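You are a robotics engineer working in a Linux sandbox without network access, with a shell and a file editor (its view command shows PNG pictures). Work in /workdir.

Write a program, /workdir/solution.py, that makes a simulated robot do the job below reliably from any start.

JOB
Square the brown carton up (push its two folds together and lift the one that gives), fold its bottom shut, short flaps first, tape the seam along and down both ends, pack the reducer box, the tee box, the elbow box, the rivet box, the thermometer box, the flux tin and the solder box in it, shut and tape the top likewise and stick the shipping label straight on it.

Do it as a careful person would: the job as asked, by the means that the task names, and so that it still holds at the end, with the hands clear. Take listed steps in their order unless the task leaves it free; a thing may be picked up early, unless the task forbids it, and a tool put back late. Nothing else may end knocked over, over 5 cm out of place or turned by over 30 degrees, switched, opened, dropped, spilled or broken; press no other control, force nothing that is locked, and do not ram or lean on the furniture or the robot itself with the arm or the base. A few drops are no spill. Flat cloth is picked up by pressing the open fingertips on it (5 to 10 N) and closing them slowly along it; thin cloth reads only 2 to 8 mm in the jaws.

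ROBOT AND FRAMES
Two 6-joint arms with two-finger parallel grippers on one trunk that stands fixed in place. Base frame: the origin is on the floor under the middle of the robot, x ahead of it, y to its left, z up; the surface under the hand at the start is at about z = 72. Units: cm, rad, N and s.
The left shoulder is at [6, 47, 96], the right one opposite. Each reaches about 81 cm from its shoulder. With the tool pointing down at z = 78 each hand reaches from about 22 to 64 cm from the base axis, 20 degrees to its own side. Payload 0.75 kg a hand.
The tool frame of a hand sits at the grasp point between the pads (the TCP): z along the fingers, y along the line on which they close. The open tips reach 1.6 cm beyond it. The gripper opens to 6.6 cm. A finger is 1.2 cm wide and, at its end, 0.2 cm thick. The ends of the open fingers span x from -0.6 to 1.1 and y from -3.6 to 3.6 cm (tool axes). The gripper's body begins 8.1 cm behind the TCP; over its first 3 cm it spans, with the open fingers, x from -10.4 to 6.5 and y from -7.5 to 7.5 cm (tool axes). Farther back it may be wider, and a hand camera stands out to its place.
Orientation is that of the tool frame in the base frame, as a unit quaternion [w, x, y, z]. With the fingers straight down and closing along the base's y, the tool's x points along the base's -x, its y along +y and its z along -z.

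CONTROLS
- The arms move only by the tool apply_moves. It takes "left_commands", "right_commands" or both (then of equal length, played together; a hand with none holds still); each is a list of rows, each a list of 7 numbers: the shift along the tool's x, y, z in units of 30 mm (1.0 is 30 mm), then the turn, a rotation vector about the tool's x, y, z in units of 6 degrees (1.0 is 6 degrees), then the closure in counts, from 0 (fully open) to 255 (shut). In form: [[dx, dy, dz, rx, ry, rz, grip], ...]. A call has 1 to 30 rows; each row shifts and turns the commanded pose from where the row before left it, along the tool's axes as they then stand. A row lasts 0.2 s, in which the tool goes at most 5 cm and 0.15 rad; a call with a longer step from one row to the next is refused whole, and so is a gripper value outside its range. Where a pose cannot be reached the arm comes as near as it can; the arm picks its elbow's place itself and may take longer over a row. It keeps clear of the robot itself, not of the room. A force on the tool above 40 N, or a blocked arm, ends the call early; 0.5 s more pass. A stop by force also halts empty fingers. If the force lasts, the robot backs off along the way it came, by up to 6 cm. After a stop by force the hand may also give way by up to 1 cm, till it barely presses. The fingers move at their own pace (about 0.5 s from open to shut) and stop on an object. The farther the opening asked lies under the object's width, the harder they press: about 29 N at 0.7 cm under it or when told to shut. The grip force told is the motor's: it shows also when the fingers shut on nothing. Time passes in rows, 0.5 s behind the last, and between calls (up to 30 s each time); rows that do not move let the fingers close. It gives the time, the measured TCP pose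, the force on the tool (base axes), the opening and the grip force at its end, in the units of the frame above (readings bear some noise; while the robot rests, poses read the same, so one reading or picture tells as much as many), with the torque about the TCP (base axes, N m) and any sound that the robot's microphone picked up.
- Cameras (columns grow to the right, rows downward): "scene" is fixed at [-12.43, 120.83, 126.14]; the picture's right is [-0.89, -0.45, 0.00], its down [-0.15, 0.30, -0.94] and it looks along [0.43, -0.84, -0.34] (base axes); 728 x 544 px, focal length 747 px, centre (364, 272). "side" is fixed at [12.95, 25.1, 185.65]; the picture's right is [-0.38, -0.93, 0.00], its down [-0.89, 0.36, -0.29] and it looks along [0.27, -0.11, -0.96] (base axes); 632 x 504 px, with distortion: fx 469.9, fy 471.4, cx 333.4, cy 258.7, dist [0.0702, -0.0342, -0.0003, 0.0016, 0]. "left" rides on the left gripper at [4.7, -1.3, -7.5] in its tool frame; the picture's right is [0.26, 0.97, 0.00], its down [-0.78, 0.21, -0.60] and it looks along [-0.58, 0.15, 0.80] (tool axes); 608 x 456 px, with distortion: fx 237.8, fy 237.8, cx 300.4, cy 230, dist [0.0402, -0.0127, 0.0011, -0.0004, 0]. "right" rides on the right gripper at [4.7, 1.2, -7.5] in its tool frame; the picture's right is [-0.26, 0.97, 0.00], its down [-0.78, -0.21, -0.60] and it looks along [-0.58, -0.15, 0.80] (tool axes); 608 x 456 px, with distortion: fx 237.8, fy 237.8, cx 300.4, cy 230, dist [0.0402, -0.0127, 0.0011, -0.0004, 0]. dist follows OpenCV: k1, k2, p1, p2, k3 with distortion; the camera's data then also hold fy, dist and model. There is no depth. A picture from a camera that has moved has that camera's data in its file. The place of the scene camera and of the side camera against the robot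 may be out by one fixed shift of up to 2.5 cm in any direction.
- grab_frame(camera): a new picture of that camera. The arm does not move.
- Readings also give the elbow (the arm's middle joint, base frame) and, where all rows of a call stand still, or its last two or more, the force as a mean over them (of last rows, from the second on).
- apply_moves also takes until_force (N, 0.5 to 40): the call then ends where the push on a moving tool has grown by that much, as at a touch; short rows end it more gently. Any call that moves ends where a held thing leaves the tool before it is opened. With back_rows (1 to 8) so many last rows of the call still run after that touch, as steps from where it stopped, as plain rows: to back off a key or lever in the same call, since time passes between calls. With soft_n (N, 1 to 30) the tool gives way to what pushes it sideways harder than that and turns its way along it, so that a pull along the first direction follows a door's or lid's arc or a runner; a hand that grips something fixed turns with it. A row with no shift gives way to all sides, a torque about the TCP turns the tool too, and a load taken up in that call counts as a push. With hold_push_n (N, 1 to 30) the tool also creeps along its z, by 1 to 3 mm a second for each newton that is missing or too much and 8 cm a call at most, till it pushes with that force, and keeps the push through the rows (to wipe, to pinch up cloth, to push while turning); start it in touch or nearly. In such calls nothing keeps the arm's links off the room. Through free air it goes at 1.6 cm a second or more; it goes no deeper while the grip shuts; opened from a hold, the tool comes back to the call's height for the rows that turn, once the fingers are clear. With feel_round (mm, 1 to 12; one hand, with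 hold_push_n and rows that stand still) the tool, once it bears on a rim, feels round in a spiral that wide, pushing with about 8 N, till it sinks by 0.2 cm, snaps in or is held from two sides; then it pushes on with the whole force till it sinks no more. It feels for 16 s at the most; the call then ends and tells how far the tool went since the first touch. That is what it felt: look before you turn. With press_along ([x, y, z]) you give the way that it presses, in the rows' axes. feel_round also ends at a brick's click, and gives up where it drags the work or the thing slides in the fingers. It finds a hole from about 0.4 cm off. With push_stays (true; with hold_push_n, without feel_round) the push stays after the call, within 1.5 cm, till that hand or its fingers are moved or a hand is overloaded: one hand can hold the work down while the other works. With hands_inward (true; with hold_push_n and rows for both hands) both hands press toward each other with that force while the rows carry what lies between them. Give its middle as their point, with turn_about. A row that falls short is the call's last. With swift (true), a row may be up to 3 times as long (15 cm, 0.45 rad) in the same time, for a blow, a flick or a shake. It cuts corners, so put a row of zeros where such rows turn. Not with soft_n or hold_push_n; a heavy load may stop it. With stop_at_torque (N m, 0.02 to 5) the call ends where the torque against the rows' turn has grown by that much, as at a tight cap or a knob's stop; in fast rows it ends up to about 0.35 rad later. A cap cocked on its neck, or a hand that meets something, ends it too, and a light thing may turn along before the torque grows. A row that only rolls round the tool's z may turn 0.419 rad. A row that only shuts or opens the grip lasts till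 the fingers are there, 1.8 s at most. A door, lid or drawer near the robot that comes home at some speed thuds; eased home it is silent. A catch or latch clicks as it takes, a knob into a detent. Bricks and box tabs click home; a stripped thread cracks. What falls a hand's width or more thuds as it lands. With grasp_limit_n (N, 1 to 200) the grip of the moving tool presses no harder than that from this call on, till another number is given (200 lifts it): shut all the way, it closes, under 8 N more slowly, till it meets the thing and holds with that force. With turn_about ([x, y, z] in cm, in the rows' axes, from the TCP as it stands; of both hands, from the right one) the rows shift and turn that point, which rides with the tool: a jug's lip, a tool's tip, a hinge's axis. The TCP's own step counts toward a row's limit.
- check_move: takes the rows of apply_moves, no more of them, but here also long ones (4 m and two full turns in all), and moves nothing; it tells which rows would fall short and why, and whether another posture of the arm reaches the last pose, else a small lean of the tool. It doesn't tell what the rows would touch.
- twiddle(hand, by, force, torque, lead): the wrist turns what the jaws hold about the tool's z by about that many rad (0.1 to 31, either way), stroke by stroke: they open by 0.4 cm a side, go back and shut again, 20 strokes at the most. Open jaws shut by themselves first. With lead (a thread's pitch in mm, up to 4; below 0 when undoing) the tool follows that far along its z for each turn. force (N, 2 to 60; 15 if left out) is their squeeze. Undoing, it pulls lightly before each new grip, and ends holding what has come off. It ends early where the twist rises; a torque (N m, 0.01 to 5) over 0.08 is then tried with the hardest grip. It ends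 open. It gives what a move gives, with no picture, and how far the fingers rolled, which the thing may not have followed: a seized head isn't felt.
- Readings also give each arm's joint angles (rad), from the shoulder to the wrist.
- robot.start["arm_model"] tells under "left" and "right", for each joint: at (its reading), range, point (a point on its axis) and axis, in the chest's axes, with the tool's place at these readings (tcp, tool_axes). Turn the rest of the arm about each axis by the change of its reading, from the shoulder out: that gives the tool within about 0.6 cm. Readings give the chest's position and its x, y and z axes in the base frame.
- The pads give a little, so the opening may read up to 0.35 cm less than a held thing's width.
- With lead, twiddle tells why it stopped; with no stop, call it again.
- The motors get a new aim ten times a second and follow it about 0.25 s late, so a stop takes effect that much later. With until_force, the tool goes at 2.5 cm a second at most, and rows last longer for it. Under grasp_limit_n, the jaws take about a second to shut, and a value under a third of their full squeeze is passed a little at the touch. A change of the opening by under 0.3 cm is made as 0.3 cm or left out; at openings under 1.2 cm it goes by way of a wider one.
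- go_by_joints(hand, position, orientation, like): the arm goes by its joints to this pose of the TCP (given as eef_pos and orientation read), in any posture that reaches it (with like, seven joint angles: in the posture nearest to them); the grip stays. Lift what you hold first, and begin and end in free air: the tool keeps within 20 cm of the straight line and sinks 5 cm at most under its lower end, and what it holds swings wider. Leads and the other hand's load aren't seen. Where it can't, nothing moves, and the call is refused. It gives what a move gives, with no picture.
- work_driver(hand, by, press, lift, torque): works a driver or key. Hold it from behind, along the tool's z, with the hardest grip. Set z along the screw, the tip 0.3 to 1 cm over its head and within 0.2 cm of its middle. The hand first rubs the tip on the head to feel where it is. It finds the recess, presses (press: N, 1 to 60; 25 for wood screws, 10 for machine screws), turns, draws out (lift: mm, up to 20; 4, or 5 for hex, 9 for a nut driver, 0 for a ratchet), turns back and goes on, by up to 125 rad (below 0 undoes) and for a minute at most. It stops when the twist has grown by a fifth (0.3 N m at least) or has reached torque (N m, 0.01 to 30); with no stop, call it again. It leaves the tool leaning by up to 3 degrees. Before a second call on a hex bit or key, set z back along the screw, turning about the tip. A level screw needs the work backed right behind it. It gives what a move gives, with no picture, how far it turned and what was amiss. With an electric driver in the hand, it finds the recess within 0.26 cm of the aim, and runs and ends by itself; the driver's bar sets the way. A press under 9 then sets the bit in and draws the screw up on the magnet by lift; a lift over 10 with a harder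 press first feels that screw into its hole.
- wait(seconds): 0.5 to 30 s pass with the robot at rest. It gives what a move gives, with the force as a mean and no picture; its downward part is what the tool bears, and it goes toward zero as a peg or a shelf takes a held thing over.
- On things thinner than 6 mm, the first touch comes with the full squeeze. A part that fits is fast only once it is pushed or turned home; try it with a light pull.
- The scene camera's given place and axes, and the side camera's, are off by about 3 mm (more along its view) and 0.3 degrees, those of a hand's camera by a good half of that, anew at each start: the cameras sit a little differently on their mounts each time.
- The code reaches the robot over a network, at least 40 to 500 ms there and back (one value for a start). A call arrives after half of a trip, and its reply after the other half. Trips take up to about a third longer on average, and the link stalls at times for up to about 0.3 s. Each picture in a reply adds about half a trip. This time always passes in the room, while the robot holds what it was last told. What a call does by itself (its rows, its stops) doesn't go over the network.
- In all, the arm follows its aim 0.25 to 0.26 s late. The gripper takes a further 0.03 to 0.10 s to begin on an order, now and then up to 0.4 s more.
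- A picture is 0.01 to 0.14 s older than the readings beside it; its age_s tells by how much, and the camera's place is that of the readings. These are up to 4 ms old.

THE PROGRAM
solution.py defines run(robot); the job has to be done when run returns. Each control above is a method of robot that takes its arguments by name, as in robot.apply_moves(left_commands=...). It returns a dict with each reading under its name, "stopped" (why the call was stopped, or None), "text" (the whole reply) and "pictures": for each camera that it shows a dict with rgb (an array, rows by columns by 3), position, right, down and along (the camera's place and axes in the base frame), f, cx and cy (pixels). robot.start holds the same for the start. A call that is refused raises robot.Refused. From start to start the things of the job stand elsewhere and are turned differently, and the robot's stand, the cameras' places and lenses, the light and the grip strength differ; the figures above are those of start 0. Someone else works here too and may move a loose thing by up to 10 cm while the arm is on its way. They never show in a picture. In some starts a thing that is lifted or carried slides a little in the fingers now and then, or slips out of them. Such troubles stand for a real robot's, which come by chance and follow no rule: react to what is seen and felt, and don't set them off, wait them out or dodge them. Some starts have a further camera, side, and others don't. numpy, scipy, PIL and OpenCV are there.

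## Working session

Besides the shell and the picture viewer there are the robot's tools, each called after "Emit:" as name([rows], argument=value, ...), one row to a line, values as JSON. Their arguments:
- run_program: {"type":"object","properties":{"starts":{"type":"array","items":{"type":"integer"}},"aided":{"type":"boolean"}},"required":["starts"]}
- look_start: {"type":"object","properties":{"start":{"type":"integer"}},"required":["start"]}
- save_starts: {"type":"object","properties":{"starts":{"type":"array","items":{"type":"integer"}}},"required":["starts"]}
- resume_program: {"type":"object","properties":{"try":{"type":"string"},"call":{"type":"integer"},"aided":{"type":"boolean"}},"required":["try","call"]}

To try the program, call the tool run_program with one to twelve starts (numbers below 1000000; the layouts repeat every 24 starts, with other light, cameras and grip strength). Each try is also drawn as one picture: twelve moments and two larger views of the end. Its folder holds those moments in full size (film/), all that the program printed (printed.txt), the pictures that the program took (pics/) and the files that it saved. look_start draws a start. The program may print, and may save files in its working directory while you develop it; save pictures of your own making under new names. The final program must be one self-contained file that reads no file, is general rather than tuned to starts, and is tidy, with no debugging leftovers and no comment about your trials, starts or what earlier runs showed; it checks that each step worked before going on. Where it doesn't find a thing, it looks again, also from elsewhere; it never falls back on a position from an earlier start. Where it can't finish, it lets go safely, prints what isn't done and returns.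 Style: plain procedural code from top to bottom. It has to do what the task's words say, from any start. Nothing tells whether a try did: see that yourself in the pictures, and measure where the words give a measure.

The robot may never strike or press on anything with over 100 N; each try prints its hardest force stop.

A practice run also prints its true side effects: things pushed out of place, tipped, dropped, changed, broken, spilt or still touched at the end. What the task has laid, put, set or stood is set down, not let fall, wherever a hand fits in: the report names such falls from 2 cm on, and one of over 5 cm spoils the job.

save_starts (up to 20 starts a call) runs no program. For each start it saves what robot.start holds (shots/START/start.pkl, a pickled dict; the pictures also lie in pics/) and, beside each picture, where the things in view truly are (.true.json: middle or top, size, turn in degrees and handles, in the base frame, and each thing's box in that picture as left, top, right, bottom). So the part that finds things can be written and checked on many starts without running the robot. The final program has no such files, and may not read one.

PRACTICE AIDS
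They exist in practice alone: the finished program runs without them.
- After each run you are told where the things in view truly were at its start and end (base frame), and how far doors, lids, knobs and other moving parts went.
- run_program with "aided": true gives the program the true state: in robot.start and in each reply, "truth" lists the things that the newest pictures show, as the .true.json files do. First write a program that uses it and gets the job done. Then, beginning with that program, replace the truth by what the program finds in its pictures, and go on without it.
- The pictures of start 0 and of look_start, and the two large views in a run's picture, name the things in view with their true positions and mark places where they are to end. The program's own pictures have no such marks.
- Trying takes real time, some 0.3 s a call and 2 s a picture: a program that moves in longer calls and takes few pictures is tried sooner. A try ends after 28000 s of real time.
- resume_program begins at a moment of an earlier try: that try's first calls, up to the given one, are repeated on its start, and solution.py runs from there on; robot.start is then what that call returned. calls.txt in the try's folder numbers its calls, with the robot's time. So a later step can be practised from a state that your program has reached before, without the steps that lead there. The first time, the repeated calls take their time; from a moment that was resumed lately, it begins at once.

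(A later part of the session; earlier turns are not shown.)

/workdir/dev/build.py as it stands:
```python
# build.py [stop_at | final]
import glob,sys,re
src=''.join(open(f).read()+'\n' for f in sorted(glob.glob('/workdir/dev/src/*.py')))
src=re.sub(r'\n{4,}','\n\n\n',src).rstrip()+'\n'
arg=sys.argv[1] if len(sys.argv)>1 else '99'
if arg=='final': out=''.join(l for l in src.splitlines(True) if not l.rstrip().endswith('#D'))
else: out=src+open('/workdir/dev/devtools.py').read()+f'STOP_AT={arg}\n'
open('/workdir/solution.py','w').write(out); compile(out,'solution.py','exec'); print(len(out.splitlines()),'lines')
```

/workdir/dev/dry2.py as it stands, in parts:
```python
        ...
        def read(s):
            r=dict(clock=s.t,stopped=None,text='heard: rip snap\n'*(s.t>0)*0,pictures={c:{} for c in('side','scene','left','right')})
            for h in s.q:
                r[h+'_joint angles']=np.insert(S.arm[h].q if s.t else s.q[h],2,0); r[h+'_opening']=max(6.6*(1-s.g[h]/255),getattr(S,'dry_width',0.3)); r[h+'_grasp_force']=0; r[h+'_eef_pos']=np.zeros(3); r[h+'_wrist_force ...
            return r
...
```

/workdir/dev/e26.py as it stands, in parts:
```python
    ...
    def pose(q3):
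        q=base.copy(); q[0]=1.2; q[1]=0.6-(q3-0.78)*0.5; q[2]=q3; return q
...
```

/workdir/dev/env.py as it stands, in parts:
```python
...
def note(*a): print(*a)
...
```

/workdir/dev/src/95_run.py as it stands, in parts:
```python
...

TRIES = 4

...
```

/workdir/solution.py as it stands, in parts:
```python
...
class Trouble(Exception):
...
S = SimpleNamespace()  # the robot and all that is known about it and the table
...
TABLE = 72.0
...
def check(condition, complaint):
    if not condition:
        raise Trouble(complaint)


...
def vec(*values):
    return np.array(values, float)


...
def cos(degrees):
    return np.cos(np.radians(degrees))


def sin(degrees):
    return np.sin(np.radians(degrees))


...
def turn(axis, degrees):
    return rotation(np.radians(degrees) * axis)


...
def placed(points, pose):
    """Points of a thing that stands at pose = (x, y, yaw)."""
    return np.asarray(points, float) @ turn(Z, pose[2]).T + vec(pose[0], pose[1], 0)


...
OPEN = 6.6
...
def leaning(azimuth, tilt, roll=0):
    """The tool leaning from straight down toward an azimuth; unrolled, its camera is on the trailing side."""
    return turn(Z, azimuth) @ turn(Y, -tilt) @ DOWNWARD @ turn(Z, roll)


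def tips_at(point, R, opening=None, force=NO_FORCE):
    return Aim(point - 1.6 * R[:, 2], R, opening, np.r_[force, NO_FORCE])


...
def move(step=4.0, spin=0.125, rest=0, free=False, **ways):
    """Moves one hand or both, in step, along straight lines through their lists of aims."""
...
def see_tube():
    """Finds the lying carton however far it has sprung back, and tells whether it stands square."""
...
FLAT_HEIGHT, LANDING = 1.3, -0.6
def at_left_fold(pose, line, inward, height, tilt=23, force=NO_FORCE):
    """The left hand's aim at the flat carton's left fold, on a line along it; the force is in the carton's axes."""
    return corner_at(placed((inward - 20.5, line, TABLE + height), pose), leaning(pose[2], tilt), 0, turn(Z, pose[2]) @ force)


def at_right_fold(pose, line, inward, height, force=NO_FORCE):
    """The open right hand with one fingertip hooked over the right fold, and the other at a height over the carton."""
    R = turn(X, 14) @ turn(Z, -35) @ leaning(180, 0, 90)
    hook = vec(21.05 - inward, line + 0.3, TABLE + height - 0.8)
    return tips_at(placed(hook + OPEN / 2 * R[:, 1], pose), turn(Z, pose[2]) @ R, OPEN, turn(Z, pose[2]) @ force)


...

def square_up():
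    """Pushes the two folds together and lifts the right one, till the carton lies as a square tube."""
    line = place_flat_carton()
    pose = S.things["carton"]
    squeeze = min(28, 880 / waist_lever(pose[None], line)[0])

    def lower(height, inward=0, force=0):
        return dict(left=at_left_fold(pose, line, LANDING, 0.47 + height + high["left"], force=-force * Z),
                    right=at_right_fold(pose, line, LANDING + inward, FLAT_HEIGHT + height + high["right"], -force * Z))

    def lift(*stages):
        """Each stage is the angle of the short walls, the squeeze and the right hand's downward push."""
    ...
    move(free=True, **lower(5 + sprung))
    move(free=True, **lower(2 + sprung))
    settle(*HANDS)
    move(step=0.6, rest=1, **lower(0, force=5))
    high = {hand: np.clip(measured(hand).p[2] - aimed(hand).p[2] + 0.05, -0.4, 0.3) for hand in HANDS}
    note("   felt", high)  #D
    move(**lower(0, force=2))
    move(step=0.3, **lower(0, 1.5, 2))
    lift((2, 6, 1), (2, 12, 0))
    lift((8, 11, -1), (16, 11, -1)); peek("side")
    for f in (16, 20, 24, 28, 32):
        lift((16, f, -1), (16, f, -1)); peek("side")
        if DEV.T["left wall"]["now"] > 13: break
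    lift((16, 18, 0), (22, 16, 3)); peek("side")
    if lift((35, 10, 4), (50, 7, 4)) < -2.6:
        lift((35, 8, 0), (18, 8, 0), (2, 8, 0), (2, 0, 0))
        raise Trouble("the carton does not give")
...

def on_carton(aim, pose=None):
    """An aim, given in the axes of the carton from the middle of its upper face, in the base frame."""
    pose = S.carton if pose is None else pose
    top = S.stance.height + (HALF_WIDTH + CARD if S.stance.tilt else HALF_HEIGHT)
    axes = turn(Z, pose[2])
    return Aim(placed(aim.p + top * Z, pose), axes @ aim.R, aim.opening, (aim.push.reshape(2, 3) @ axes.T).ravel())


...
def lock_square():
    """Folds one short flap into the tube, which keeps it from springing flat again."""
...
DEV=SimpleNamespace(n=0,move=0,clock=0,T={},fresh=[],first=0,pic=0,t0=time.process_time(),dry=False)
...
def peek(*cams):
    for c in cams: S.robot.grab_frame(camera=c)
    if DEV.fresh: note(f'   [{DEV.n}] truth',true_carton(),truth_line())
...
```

```bash
cd /workdir/dev; python3 build.py 2; cd ..; python3 - <<'EOF'
s=open('solution.py').read()
old=s[s.index("    lift((2, 6, 1), (2, 12, 0))"):s.index("def on_carton(")]
new='''    def stage(angle, force, V, out=0):
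        tilt, roll, dz = V.get("tilt", 23), V.get("roll", 0), V.get("ldz", 0)
        F = turn(Z, pose[2]) @ (force * X - Z * (force > 0))
        if roll:
            L = tips_at(placed((LANDING - out - 20.5, line, TABLE + 0.35 + dz + high["left"]), pose), leaning(pose[2], tilt, roll), 0, F)
        else:
            L = at_left_fold(pose, line, LANDING - out, 1.2 * sin(tilt) + dz + high["left"], tilt, force * X - Z * (force > 0))
        A = at_right_fold(pose, line, 17 * (1 - cos(angle)) - LANDING * (force > 0) + (LANDING - out) * (force == 0), 0.7 + 17 * sin(angle) + high["right"] + V.get("rdz", 0), -force * X + Z * (angle > 2))
        hook = A.p + A.R @ vec(0, -OPEN / 2, 1.6)
        T = turn(turn(Z, pose[2]) @ Y, V.get("under", 0))
        return L, A._replace(p=hook + T @ (A.p - hook), R=T @ A.R)
    def go(V, *stages, **k):
        ways = list(zip(*[stage(*s[:2], V, *s[2:]) for s in stages]))
        move(step=0.8, left=list(ways[0]), right=list(ways[1]), **k)
    for V in [{}, dict(tilt=30), dict(tilt=17), dict(under=-7), dict(under=7, rdz=0.45), dict(under=7), dict(lift=4), dict(ldz=0.15), dict(roll=90, tilt=30), {}]:
        a = V.get("lift", 8)
        go(V, (3.5, 0, 0.5), (2, 0, 0.2))
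        go(V, (2, 5), (2, 10), (a, 10))
        for f in (14, 18, 22, 26):
            go(V, (a, f), rest=2); peek("side")
            if DEV.T["left wall"]["now"] > 3.2: break
        note("RESULT", V, f, DEV.T["left wall"]["now"], round(S.reply["left_wrist_force"][1]), round(S.reply["right_wrist_force"][1]))
        go(V, (a, 8), (2, 8), (2, 0, 0.5))
    peek("side")


'''
s=s.replace(old,new).replace("TRIES = 4","TRIES = 1").replace('''        square_up()
        lock_square()
        check(see_tube(), "the carton has sprung back")''','''        square_up()''')
open('solution.py','w').write(s)
EOF
python3 - <<'EOF'
import sys; sys.argv=['x']
exec(open('/workdir/dev/env.py').read())
A=at_right_fold(vec(0,0,0),0,0,1.3); print(A.R); print(A.p+A.R@vec(0,-3.3,1.6),A.p+A.R@vec(0,3.3,1.6))
for a in (1,-1):
    e0=A.R@vec(a*0.6,-3.3,1.6); e1=A.R@vec(a*0.96,-3.3,0.6); print(a,A.p+e0,e1-e0)
print(turn(Y,7)@(-Z))
EOF
```

```text
2457 lines
[[-0.57 -0.82  0.  ]
 [-0.79  0.56  0.24]
 [-0.2   0.14 -0.97]]
[21.05  0.3  72.5 ] [15.64  3.97 73.42]
1 [20.71 -0.18 72.38] [-0.21 -0.53  0.9 ]
-1 [21.39  0.78 72.62] [0.21 0.04 1.04]
[-0.12  0.   -0.99]
```

```bash
cd /workdir; ls; ls runs | tail -12; grep -n "RESULT" solution.py | head
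```

```text
dev
pics
runs
shots
solution.py
start0
079_start27
079_start31
079_start35
079_start40
081_start24
081_start25
081_start28
081_start30
082_start2
082_start23
082_start28
082_start30
1405:        note("RESULT", V, f, DEV.T["left wall"]["now"], round(S.reply["left_wrist_force"][1]), round(S.reply["right_wrist_force"][1]))
```

Emit:
run_program(starts=[30,2,54,26], aided=true)

```text
start 30: the program ran to its end; ended at 198 s after 131 calls; force stops 0; side effects: carton back bottom is still touched; picture: runs/083_start30/film.png
truly, at the start (base frame, cm): brown carton middle [36.8, 12.4, 72.2], turned -85.0 degrees; reducer box middle [50.2, 42.9, 75.2], turned -149.0 degrees; brown carton inside top [32.3, 12.0, 80.8], turned -85.0 degrees; tee box middle [41.1, 37.9, 74.8], turned -154.0 degrees; elbow box middle [46.5, 49.7, 74.6], turned -150.0 degrees; rivet box middle [37.4, 44.7, 74.5], turned -147.0 degrees; thermometer box middle [42.7, 56.5, 74.7], turned -153.0 degrees; flux tin middle [33.6, 51.5, 74.6], turned -151.0 degrees; solder box middle [39.0, 63.4, 75.0], turned -148.0 degrees; shipping label middle [54.6, -35.8, 80.7], turned -77.0 degrees; brown carton back wall middle [38.3, -4.5, 73.2], turned to 178.0 degrees (shut 90.0, open 0.0); brown carton back bottom flap middle [28.9, -5.3, 73.2], turned to 0.0 degrees (shut 90.0, open 0.0); order board middle [40.0, 50.6, 72.6], turned -151.0 degrees; brown carton back top flap middle [47.6, -3.6, 73.2], turned to 0.0 degrees (shut 90.0, open 0.0); brown carton front bottom flap middle [27.4, 11.6, 72.2], turned to 0.0 degrees (shut 90.0, open 0.0); brown carton left wall middle [36.5, 15.9, 72.9], turned to 2.0 degrees (shut 90.0, open 0.0)
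truly, at the end (base frame, cm): brown carton middle [39.1, 11.6, 72.6], turned -75.0 degrees; reducer box middle [50.2, 42.9, 75.2], turned -149.0 degrees; brown carton inside top [34.8, 10.1, 81.3], turned -75.0 degrees; tee box middle [41.1, 37.9, 74.8], turned -154.0 degrees; elbow box middle [46.5, 49.7, 74.6], turned -150.0 degrees; rivet box middle [37.4, 44.7, 74.5], turned -147.0 degrees; thermometer box middle [42.7, 56.5, 74.7], turned -153.0 degrees; flux tin middle [33.6, 51.5, 74.6], turned -151.0 degrees; solder box middle [39.0, 63.4, 75.0], turned -148.0 degrees; shipping label middle [54.7, -35.8, 80.7], turned -77.0 degrees; brown carton back bottom flap middle [34.4, -7.3, 73.0], turned to 0.4 degrees (shut 90.0, open 0.0); brown carton back wall middle [43.4, -4.9, 73.0], turned to 178.0 degrees (shut 90.0, open 0.0); red tape gun middle [44.1, -22.0, 76.1], turned 13.0 degrees; brown carton left wall middle [38.2, 14.9, 73.4], turned to 2.0 degrees (shut 90.0, open 0.0); brown carton left top flap middle [46.8, 17.3, 73.4], turned to 0.0 degrees (shut 90.0, open 0.0); brown carton back top flap middle [52.5, -2.4, 73.0], turned to 0.0 degrees (shut 90.0, open 0.0)
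truly, parts that move: brown carton back wall turns from 90 (shut) to 0 (open) degrees: 178 at the start, 175.4 to 178 on the way, 178 at the end; brown carton back bottom flap turns from 90 (shut) to 0 (open) degrees: 0 at the start, 0 to 0.4 on the way, 0.4 at the end; brown carton back top flap turns from 90 (shut) to 0 (open) degrees: 0 at the start, 0 to 0 on the way, 0 at the end; brown carton front bottom flap turns from 90 (shut) to 0 (open) degrees: 0 at the start, 0 to 0 on the way, 0 at the end; brown carton left wall turns from 90 (shut) to 0 (open) degrees: 2 at the start, 2 to 4.6 on the way, 2 at the end; brown carton left top flap turns from 90 (shut) to 0 (open) degrees: 0 at the start, 0 to 0 on the way, 0 at the end; brown carton left bottom flap turns from 90 (shut) to 0 (open) degrees: 0 at the start, 0 to 0 on the way, 0 at the end; brown carton front top flap turns from 90 (shut) to 0 (open) degrees: 0 at the start, 0 to 0 on the way, 0 at the end
The carton is packed, taped and labelled.

start 2: the program ran to its end; ended at 189 s after 132 calls; force stops 0; side effects: carton back bottom is still touched; picture: runs/083_start2/film.png
truly, at the start (base frame, cm): brown carton middle [49.9, 16.2, 72.2], turned -95.0 degrees; reducer box middle [34.9, 38.4, 75.2], turned 94.0 degrees; brown carton inside top [45.5, 16.5, 80.8], turned -95.0 degrees; tee box middle [34.5, 48.7, 74.8], turned 89.0 degrees; elbow box middle [42.7, 38.6, 74.6], turned 93.0 degrees; rivet box middle [42.3, 49.0, 74.5], turned 96.0 degrees; thermometer box middle [50.5, 38.9, 74.7], turned 90.0 degrees; flux tin middle [50.1, 49.3, 74.6], turned 92.0 degrees; solder box middle [58.3, 39.2, 75.0], turned 95.0 degrees; shipping label middle [61.6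, -34.2, 80.7], turned -91.0 degrees; brown carton back bottom flap middle [39.2, 0.0, 73.2], turned to 0.0 degrees (shut 90.0, open 0.0); brown carton back wall middle [48.6, -0.8, 73.2], turned to 178.0 degrees (shut 90.0, open 0.0); brown carton front bottom flap middle [40.6, 16.9, 72.2], turned to 0.0 degrees (shut 90.0, open 0.0); brown carton left bottom flap middle [41.3, 20.4, 72.9], turned to 0.0 degrees (shut 90.0, open 0.0); order board middle [46.4, 44.0, 72.6], turned 92.0 degrees; brown carton left wall middle [50.2, 19.7, 72.9], turned to 2.0 degrees (shut 90.0, open 0.0)
truly, at the end (base frame, cm): brown carton middle [37.4, 14.8, 72.6], turned -74.0 degrees; reducer box middle [35.2, 39.7, 75.2], turned 92.0 degrees; brown carton inside top [33.2, 13.3, 81.3], turned -74.0 degrees; tee box middle [34.5, 48.7, 74.8], turned 89.0 degrees; elbow box middle [42.7, 38.6, 74.6], turned 93.0 degrees; rivet box middle [42.3, 49.0, 74.5], turned 96.0 degrees; thermometer box middle [50.5, 38.9, 74.7], turned 90.0 degrees; flux tin middle [50.1, 49.3, 74.6], turned 92.0 degrees; solder box middle [58.3, 39.2, 75.0], turned 95.0 degrees; shipping label middle [61.6, -34.8, 80.7], turned -88.0 degrees; brown carton back bottom flap middle [33.0, -4.1, 73.0], turned to 0.4 degrees (shut 90.0, open 0.0); brown carton back wall middle [42.1, -1.6, 73.0], turned to 178.0 degrees (shut 90.0, open 0.0); brown carton left wall middle [36.5, 18.2, 73.4], turned to 2.0 degrees (shut 90.0, open 0.0); brown carton left top flap middle [45.1, 20.6, 73.4], turned to -0.1 degrees (shut 90.0, open 0.0); brown carton left bottom flap middle [27.8, 15.7, 73.4], turned to 0.0 degrees (shut 90.0, open 0.0); brown carton front top flap middle [46.4, 17.4, 72.6], turned to 0.4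 degrees (shut 90.0, open 0.0)
truly, parts that move: brown carton back bottom flap turns from 90 (shut) to 0 (open) degrees: 0 at the start, 0 to 0.4 on the way, 0.4 at the end; brown carton back wall turns from 90 (shut) to 0 (open) degrees: 178 at the start, 175.9 to 178 on the way, 178 at the end; brown carton front bottom flap turns from 90 (shut) to 0 (open) degrees: 0 at the start, 0 to 0 on the way, 0 at the end; brown carton left bottom flap turns from 90 (shut) to 0 (open) degrees: 0 at the start, 0 to 0 on the way, 0 at the end; brown carton left wall turns from 90 (shut) to 0 (open) degrees: 2 at the start, 2 to 4.1 on the way, 2 at the end; brown carton left top flap turns from 90 (shut) to 0 (open) degrees: 0 at the start, -0.1 to 0 on the way, -0.1 at the end; brown carton right bottom flap turns from 90 (shut) to 0 (open) degrees: -0 at the start, -0 to 0.4 on the way, 0 at the end; brown carton right wall turns from 90 (shut) to 0 (open) degrees: 2 at the start, 2 to 4.1 on the way, 2 at the end
The carton is packed, taped and labelled.

start 54: the program ran to its end; ended at 212 s after 139 calls; force stops 0; side effects: carton back bottom is still touched; picture: runs/083_start54/film.png
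truly, at the start (base frame, cm): brown carton middle [36.8, 12.4, 72.2], turned -85.0 degrees; reducer box middle [50.2, 42.9, 75.2], turned -149.0 degrees; brown carton inside top [32.3, 12.0, 80.8], turned -85.0 degrees; tee box middle [41.1, 37.9, 74.8], turned -154.0 degrees; elbow box middle [46.5, 49.7, 74.6], turned -150.0 degrees; rivet box middle [37.4, 44.7, 74.5], turned -147.0 degrees; thermometer box middle [42.7, 56.5, 74.7], turned -153.0 degrees; flux tin middle [33.6, 51.5, 74.6], turned -151.0 degrees; solder box middle [39.0, 63.4, 75.0], turned -148.0 degrees; shipping label middle [54.6, -35.8, 80.7], turned -77.0 degrees; order board middle [40.0, 50.6, 72.6], turned -151.0 degrees; brown carton back bottom flap middle [28.9, -5.3, 73.2], turned to 0.0 degrees (shut 90.0, open 0.0); brown carton back wall middle [38.3, -4.5, 73.2], turned to 178.0 degrees (shut 90.0, open 0.0); brown carton front bottom flap middle [27.4, 11.6, 72.2], turned to 0.0 degrees (shut 90.0, open 0.0); brown carton left bottom flap middle [27.5, 15.1, 72.9], turned to 0.0 degrees (shut 90.0, open 0.0); brown carton left wall middle [36.5, 15.9, 72.9], turned to 2.0 degrees (shut 90.0, open 0.0)
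truly, at the end (base frame, cm): brown carton middle [39.2, 11.9, 72.6], turned -74.0 degrees; reducer box middle [50.2, 42.9, 75.2], turned -149.0 degrees; brown carton inside top [35.0, 10.3, 81.3], turned -74.0 degrees; tee box middle [41.1, 37.9, 74.8], turned -154.0 degrees; elbow box middle [46.5, 49.7, 74.6], turned -150.0 degrees; rivet box middle [37.4, 44.7, 74.5], turned -147.0 degrees; thermometer box middle [42.7, 56.5, 74.7], turned -153.0 degrees; flux tin middle [33.6, 51.5, 74.6], turned -151.0 degrees; solder box middle [39.0, 63.4, 75.0], turned -148.0 degrees; shipping label middle [54.6, -35.8, 80.7], turned -77.0 degrees; brown carton back bottom flap middle [34.9, -7.1, 73.0], turned to 0.4 degrees (shut 90.0, open 0.0); brown carton back wall middle [44.0, -4.5, 73.0], turned to 178.0 degrees (shut 90.0, open 0.0); red tape gun middle [44.1, -22.0, 76.1], turned 13.0 degrees; brown carton left wall middle [38.2, 15.2, 73.4], turned to 2.0 degrees (shut 90.0, open 0.0); brown carton left top flap middle [46.9, 17.7, 73.4], turned to -0.0 degrees (shut 90.0, open 0.0); brown carton back top flap middle [53.0, -1.9, 73.0], turned to -0.0 degrees (shut 90.0, open 0.0)
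truly, parts that move: brown carton back bottom flap turns from 90 (shut) to 0 (open) degrees: 0 at the start, 0 to 0.4 on the way, 0.4 at the end; brown carton back wall turns from 90 (shut) to 0 (open) degrees: 178 at the start, 175.9 to 178 on the way, 178 at the end; brown carton front bottom flap turns from 90 (shut) to 0 (open) degrees: 0 at the start, 0 to 0 on the way, 0 at the end; brown carton left bottom flap turns from 90 (shut) to 0 (open) degrees: 0 at the start, 0 to 0 on the way, 0 at the end; brown carton left wall turns from 90 (shut) to 0 (open) degrees: 2 at the start, 2 to 4 on the way, 2 at the end; brown carton left top flap turns from 90 (shut) to 0 (open) degrees: 0 at the start, 0 to 0 on the way, -0 at the end; brown carton front top flap turns from 90 (shut) to 0 (open) degrees: 0 at the start, 0 to 0 on the way, 0 at the end; brown carton right bottom flap turns from 90 (shut) to 0 (open) degrees: -0 at the start, -0 to 0.3 on the way, 0 at the end
The carton is packed, taped and labelled.

start 26: the program ran to its end; ended at 204 s after 128 calls; force stops 0; side effects: carton back bottom is still touched; picture: runs/083_start26/film.png
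truly, at the start (base frame, cm): brown carton middle [49.9, 16.2, 72.2], turned -95.0 degrees; reducer box middle [34.9, 38.4, 75.2], turned 94.0 degrees; brown carton inside top [45.5, 16.5, 80.8], turned -95.0 degrees; tee box middle [34.5, 48.7, 74.8], turned 89.0 degrees; elbow box middle [42.7, 38.6, 74.6], turned 93.0 degrees; rivet box middle [42.3, 49.0, 74.5], turned 96.0 degrees; thermometer box middle [50.5, 38.9, 74.7], turned 90.0 degrees; flux tin middle [50.1, 49.3, 74.6], turned 92.0 degrees; solder box middle [58.3, 39.2, 75.0], turned 95.0 degrees; shipping label middle [61.6, -34.2, 80.7], turned -91.0 degrees; brown carton back bottom flap middle [39.2, 0.0, 73.2], turned to 0.0 degrees (shut 90.0, open 0.0); order board middle [46.4, 44.0, 72.6], turned 92.0 degrees; brown carton front bottom flap middle [40.6, 16.9, 72.2], turned to 0.0 degrees (shut 90.0, open 0.0); brown carton back wall middle [48.6, -0.8, 73.2], turned to 178.0 degrees (shut 90.0, open 0.0); brown carton left bottom flap middle [41.3, 20.4, 72.9], turned to 0.0 degrees (shut 90.0, open 0.0); brown carton left wall middle [50.2, 19.7, 72.9], turned to 2.0 degrees (shut 90.0, open 0.0)
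truly, at the end (base frame, cm): brown carton middle [40.9, 15.3, 72.6], turned -76.0 degrees; reducer box middle [35.0, 39.5, 75.2], turned 93.0 degrees; brown carton inside top [36.6, 13.9, 81.3], turned -76.0 degrees; tee box middle [34.5, 48.7, 74.8], turned 89.0 degrees; elbow box middle [42.7, 38.6, 74.6], turned 93.0 degrees; rivet box middle [42.3, 49.0, 74.5], turned 96.0 degrees; thermometer box middle [50.5, 38.9, 74.7], turned 90.0 degrees; flux tin middle [50.1, 49.3, 74.6], turned 92.0 degrees; solder box middle [58.3, 39.2, 75.0], turned 95.0 degrees; shipping label middle [61.7, -34.9, 80.7], turned -88.0 degrees; brown carton back bottom flap middle [35.8, -3.5, 73.0], turned to 0.4 degrees (shut 90.0, open 0.0); brown carton back wall middle [44.9, -1.2, 73.0], turned to 178.0 degrees (shut 90.0, open 0.0); brown carton left wall middle [40.1, 18.7, 73.4], turned to 2.0 degrees (shut 90.0, open 0.0); brown carton left bottom flap middle [31.3, 16.5, 73.4], turned to 0.0 degrees (shut 90.0, open 0.0); brown carton left top flap middle [48.8, 20.8, 73.4], turned to -0.0 degrees (shut 90.0, open 0.0); order board middle [46.4, 44.0, 72.6], turned 92.0 degrees
truly, parts that move: brown carton back bottom flap turns from 90 (shut) to 0 (open) degrees: 0 at the start, 0 to 0.5 on the way, 0.4 at the end; brown carton front bottom flap turns from 90 (shut) to 0 (open) degrees: 0 at the start, 0 to 0 on the way, 0 at the end; brown carton back wall turns from 90 (shut) to 0 (open) degrees: 178 at the start, 175.1 to 178 on the way, 178 at the end; brown carton left bottom flap turns from 90 (shut) to 0 (open) degrees: 0 at the start, 0 to 0 on the way, 0 at the end; brown carton left wall turns from 90 (shut) to 0 (open) degrees: 2 at the start, 2 to 4.9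 on the way, 2 at the end; brown carton left top flap turns from 90 (shut) to 0 (open) degrees: 0 at the start, 0 to 0 on the way, -0 at the end; brown carton right bottom flap turns from 90 (shut) to 0 (open) degrees: -0 at the start, -0.1 to 0.4 on the way, -0 at the end; brown carton right wall turns from 90 (shut) to 0 (open) degrees: 2 at the start, 2 to 4.9 on the way, 2 at the end
The carton is packed, taped and labelled.
```

```bash
cd /workdir; for s in 30 2 54 26; do echo == $s; grep RESULT runs/083_start$s/log.txt; done; sed -n 1365,1440p solution.py
```

```text
== 30
RESULT {} 14 4.6 15 -12
RESULT {'tilt': 30} 14 3.7 15 -12
RESULT {'tilt': 17} 22 3.9 23 -21
RESULT {'under': -7} 26 2.0 1 -1
RESULT {'under': 7, 'rdz': 0.45} 26 2.0 2 0
RESULT {'under': 7} 26 2.0 2 1
RESULT {'lift': 4} 26 2.0 2 0
RESULT {'ldz': 0.15} 26 2.0 1 3
RESULT {'roll': 90, 'tilt': 30} 26 2.0 2 1
RESULT {} 26 2.0 0 1
== 2
RESULT {} 14 4.1 14 -12
RESULT {'tilt': 30} 14 3.5 13 -13
RESULT {'tilt': 17} 26 4.1 26 -25
RESULT {'under': -7} 26 2.0 9 1
RESULT {'under': 7, 'rdz': 0.45} 26 2.0 8 2
RESULT {'under': 7} 26 2.0 8 0
RESULT {'lift': 4} 26 2.0 8 1
RESULT {'ldz': 0.15} 26 2.0 0 1
RESULT {'roll': 90, 'tilt': 30} 26 2.0 8 2
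RESULT {} 26 2.0 6 4
== 54
RESULT {} 26 3.1 26 -22
RESULT {'tilt': 30} 14 4.0 13 -13
RESULT {'tilt': 17} 26 2.6 26 -26
RESULT {'under': -7} 26 2.0 2 0
RESULT {'under': 7, 'rdz': 0.45} 26 2.0 1 2
RESULT {'under': 7} 26 2.0 2 -1
RESULT {'lift': 4} 26 2.0 2 1
RESULT {'ldz': 0.15} 26 2.0 1 1
RESULT {'roll': 90, 'tilt': 30} 26 2.0 2 4
RESULT {} 26 2.0 1 2
== 26
RESULT {} 14 4.2 15 -13
RESULT {'tilt': 30} 14 4.3 15 -12
RESULT {'tilt': 17} 18 4.9 20 -14
RESULT {'under': -7} 26 2.0 10 2
RESULT {'under': 7, 'rdz': 0.45} 26 2.0 7 0
RESULT {'under': 7} 26 2.0 8 -1
RESULT {'lift': 4} 26 2.0 6 2
RESULT {'ldz': 0.15} 26 2.0 5 1
RESULT {'roll': 90, 'tilt': 30} 26 2.0 10 4
RESULT {} 26 2.0 9 1
            ways["left"].append(at_left_fold(pose, line, slide + up * cos(angle), 0.47 + up + high["left"],
                                             np.interp(angle, (50, 80), (23, 44)), force * X - Z * (angle < 30)))
            ways["right"].append(at_right_fold(pose, line, 17 * (1 - cos(angle)) - slide, 0.7 + 17 * sin(angle) + high["right"],
                                               -force * X - down * Z))
        move(step=0.8, **ways)
        overshoot = (measured("left").p - aimed("left").p - measured("right").p + aimed("right").p) @ heading(pose[2])
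        note("   overshoot", stages[-1], round(overshoot, 1))  #D
        check(overshoot < 2.5, "a finger has slipped off the carton's fold")
        return overshoot

    sprung, high = S.sizes["carton"][2], dict.fromkeys(HANDS, 0)
    move(free=True, **lower(5 + sprung))
    move(free=True, **lower(2 + sprung))
    settle(*HANDS)
    move(step=0.6, rest=1, **lower(0, force=5))
    high = {hand: np.clip(measured(hand).p[2] - aimed(hand).p[2] + 0.05, -0.4, 0.3) for hand in HANDS}
    note("   felt", high)  #D
    move(**lower(0, force=2))
    move(step=0.3, **lower(0, 1.5, 2))
    def stage(angle, force, V, out=0):
        tilt, roll, dz = V.get("tilt", 23), V.get("roll", 0), V.get("ldz", 0)
        F = turn(Z, pose[2]) @ (force * X - Z * (force > 0))
        if roll:
            L = tips_at(placed((LANDING - out - 20.5, line, TABLE + 0.35 + dz + high["left"]), pose), leaning(pose[2], tilt, roll), 0, F)
        else:
            L = at_left_fold(pose, line, LANDING - out, 1.2 * sin(tilt) + dz + high["left"], tilt, force * X - Z * (force > 0))
        A = at_right_fold(pose, line, 17 * (1 - cos(angle)) - LANDING * (force > 0) + (LANDING - out) * (force == 0), 0.7 + 17 * sin(angle) + high["right"] + V.get("rdz", 0), -force * X + Z * (angle > 2))
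        hook = A.p + A.R @ vec(0, -OPEN / 2, 1.6)
        T = turn(turn(Z, pose[2]) @ Y, V.get("under", 0))
        return L, A._replace(p=hook + T @ (A.p - hook), R=T @ A.R)
    def go(V, *stages, **k):
        ways = list(zip(*[stage(*s[:2], V, *s[2:]) for s in stages]))
        move(step=0.8, left=list(ways[0]), right=list(ways[1]), **k)
    for V in [{}, dict(tilt=30), dict(tilt=17), dict(under=-7), dict(under=7, rdz=0.45), dict(under=7), dict(lift=4), dict(ldz=0.15), dict(roll=90, tilt=30), {}]:
        a = V.get("lift", 8)
        go(V, (3.5, 0, 0.5), (2, 0, 0.2))
        go(V, (2, 5), (2, 10), (a, 10))
        for f in (14, 18, 22, 26):
            go(V, (a, f), rest=2); peek("side")
            if DEV.T["left wall"]["now"] > 3.2: break
        note("RESULT", V, f, DEV.T["left wall"]["now"], round(S.reply["left_wrist_force"][1]), round(S.reply["right_wrist_force"][1]))
        go(V, (a, 8), (2, 8), (2, 0, 0.5))
    peek("side")


def on_carton(aim, pose=None):
    """An aim, given in the axes of the carton from the middle of its upper face, in the base frame."""
    pose = S.carton if pose is None else pose
    top = S.stance.height + (HALF_WIDTH + CARD if S.stance.tilt else HALF_HEIGHT)
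    axes = turn(Z, pose[2])
    return Aim(placed(aim.p + top * Z, pose), axes @ aim.R, aim.opening, (aim.push.reshape(2, 3) @ axes.T).ravel())


def crease_force(angle, radius, torque, rest=0):
    """The force that holds a flap at an angle, at a radius from its crease."""
    yielding = (rest + 4.9) / 0.573
    return torque / radius * np.clip((angle - rest) / (yielding - rest), 0, 1) * np.interp(angle, (90, 120), (1, 0.6))


def in_carton(point):
    """A point of the base frame in the axes of the carton."""
    return (point - on_carton(Aim(0 * Z, np.eye(3))).p) @ turn(Z, S.carton[2])


def tips_of(hand):
    """Where a hand's fingertips are, in the axes of the carton."""
    return in_carton(backed(measured(hand), -1.6).p)


def pinning(hand, height, force=0):
    """Fingertips on the upper wall of the lying tube, which they keep from springing flat."""
    point, R, opening = (7 * X, leaning(180, 45), 4) if hand == "left" else (1.5 * Y, leaning(-30, 40), 6)
    return on_carton(tips_at(point + (height + 0.4) * Z, R, opening, force * (0.5 * X - Z)))


def pin(hand):
```

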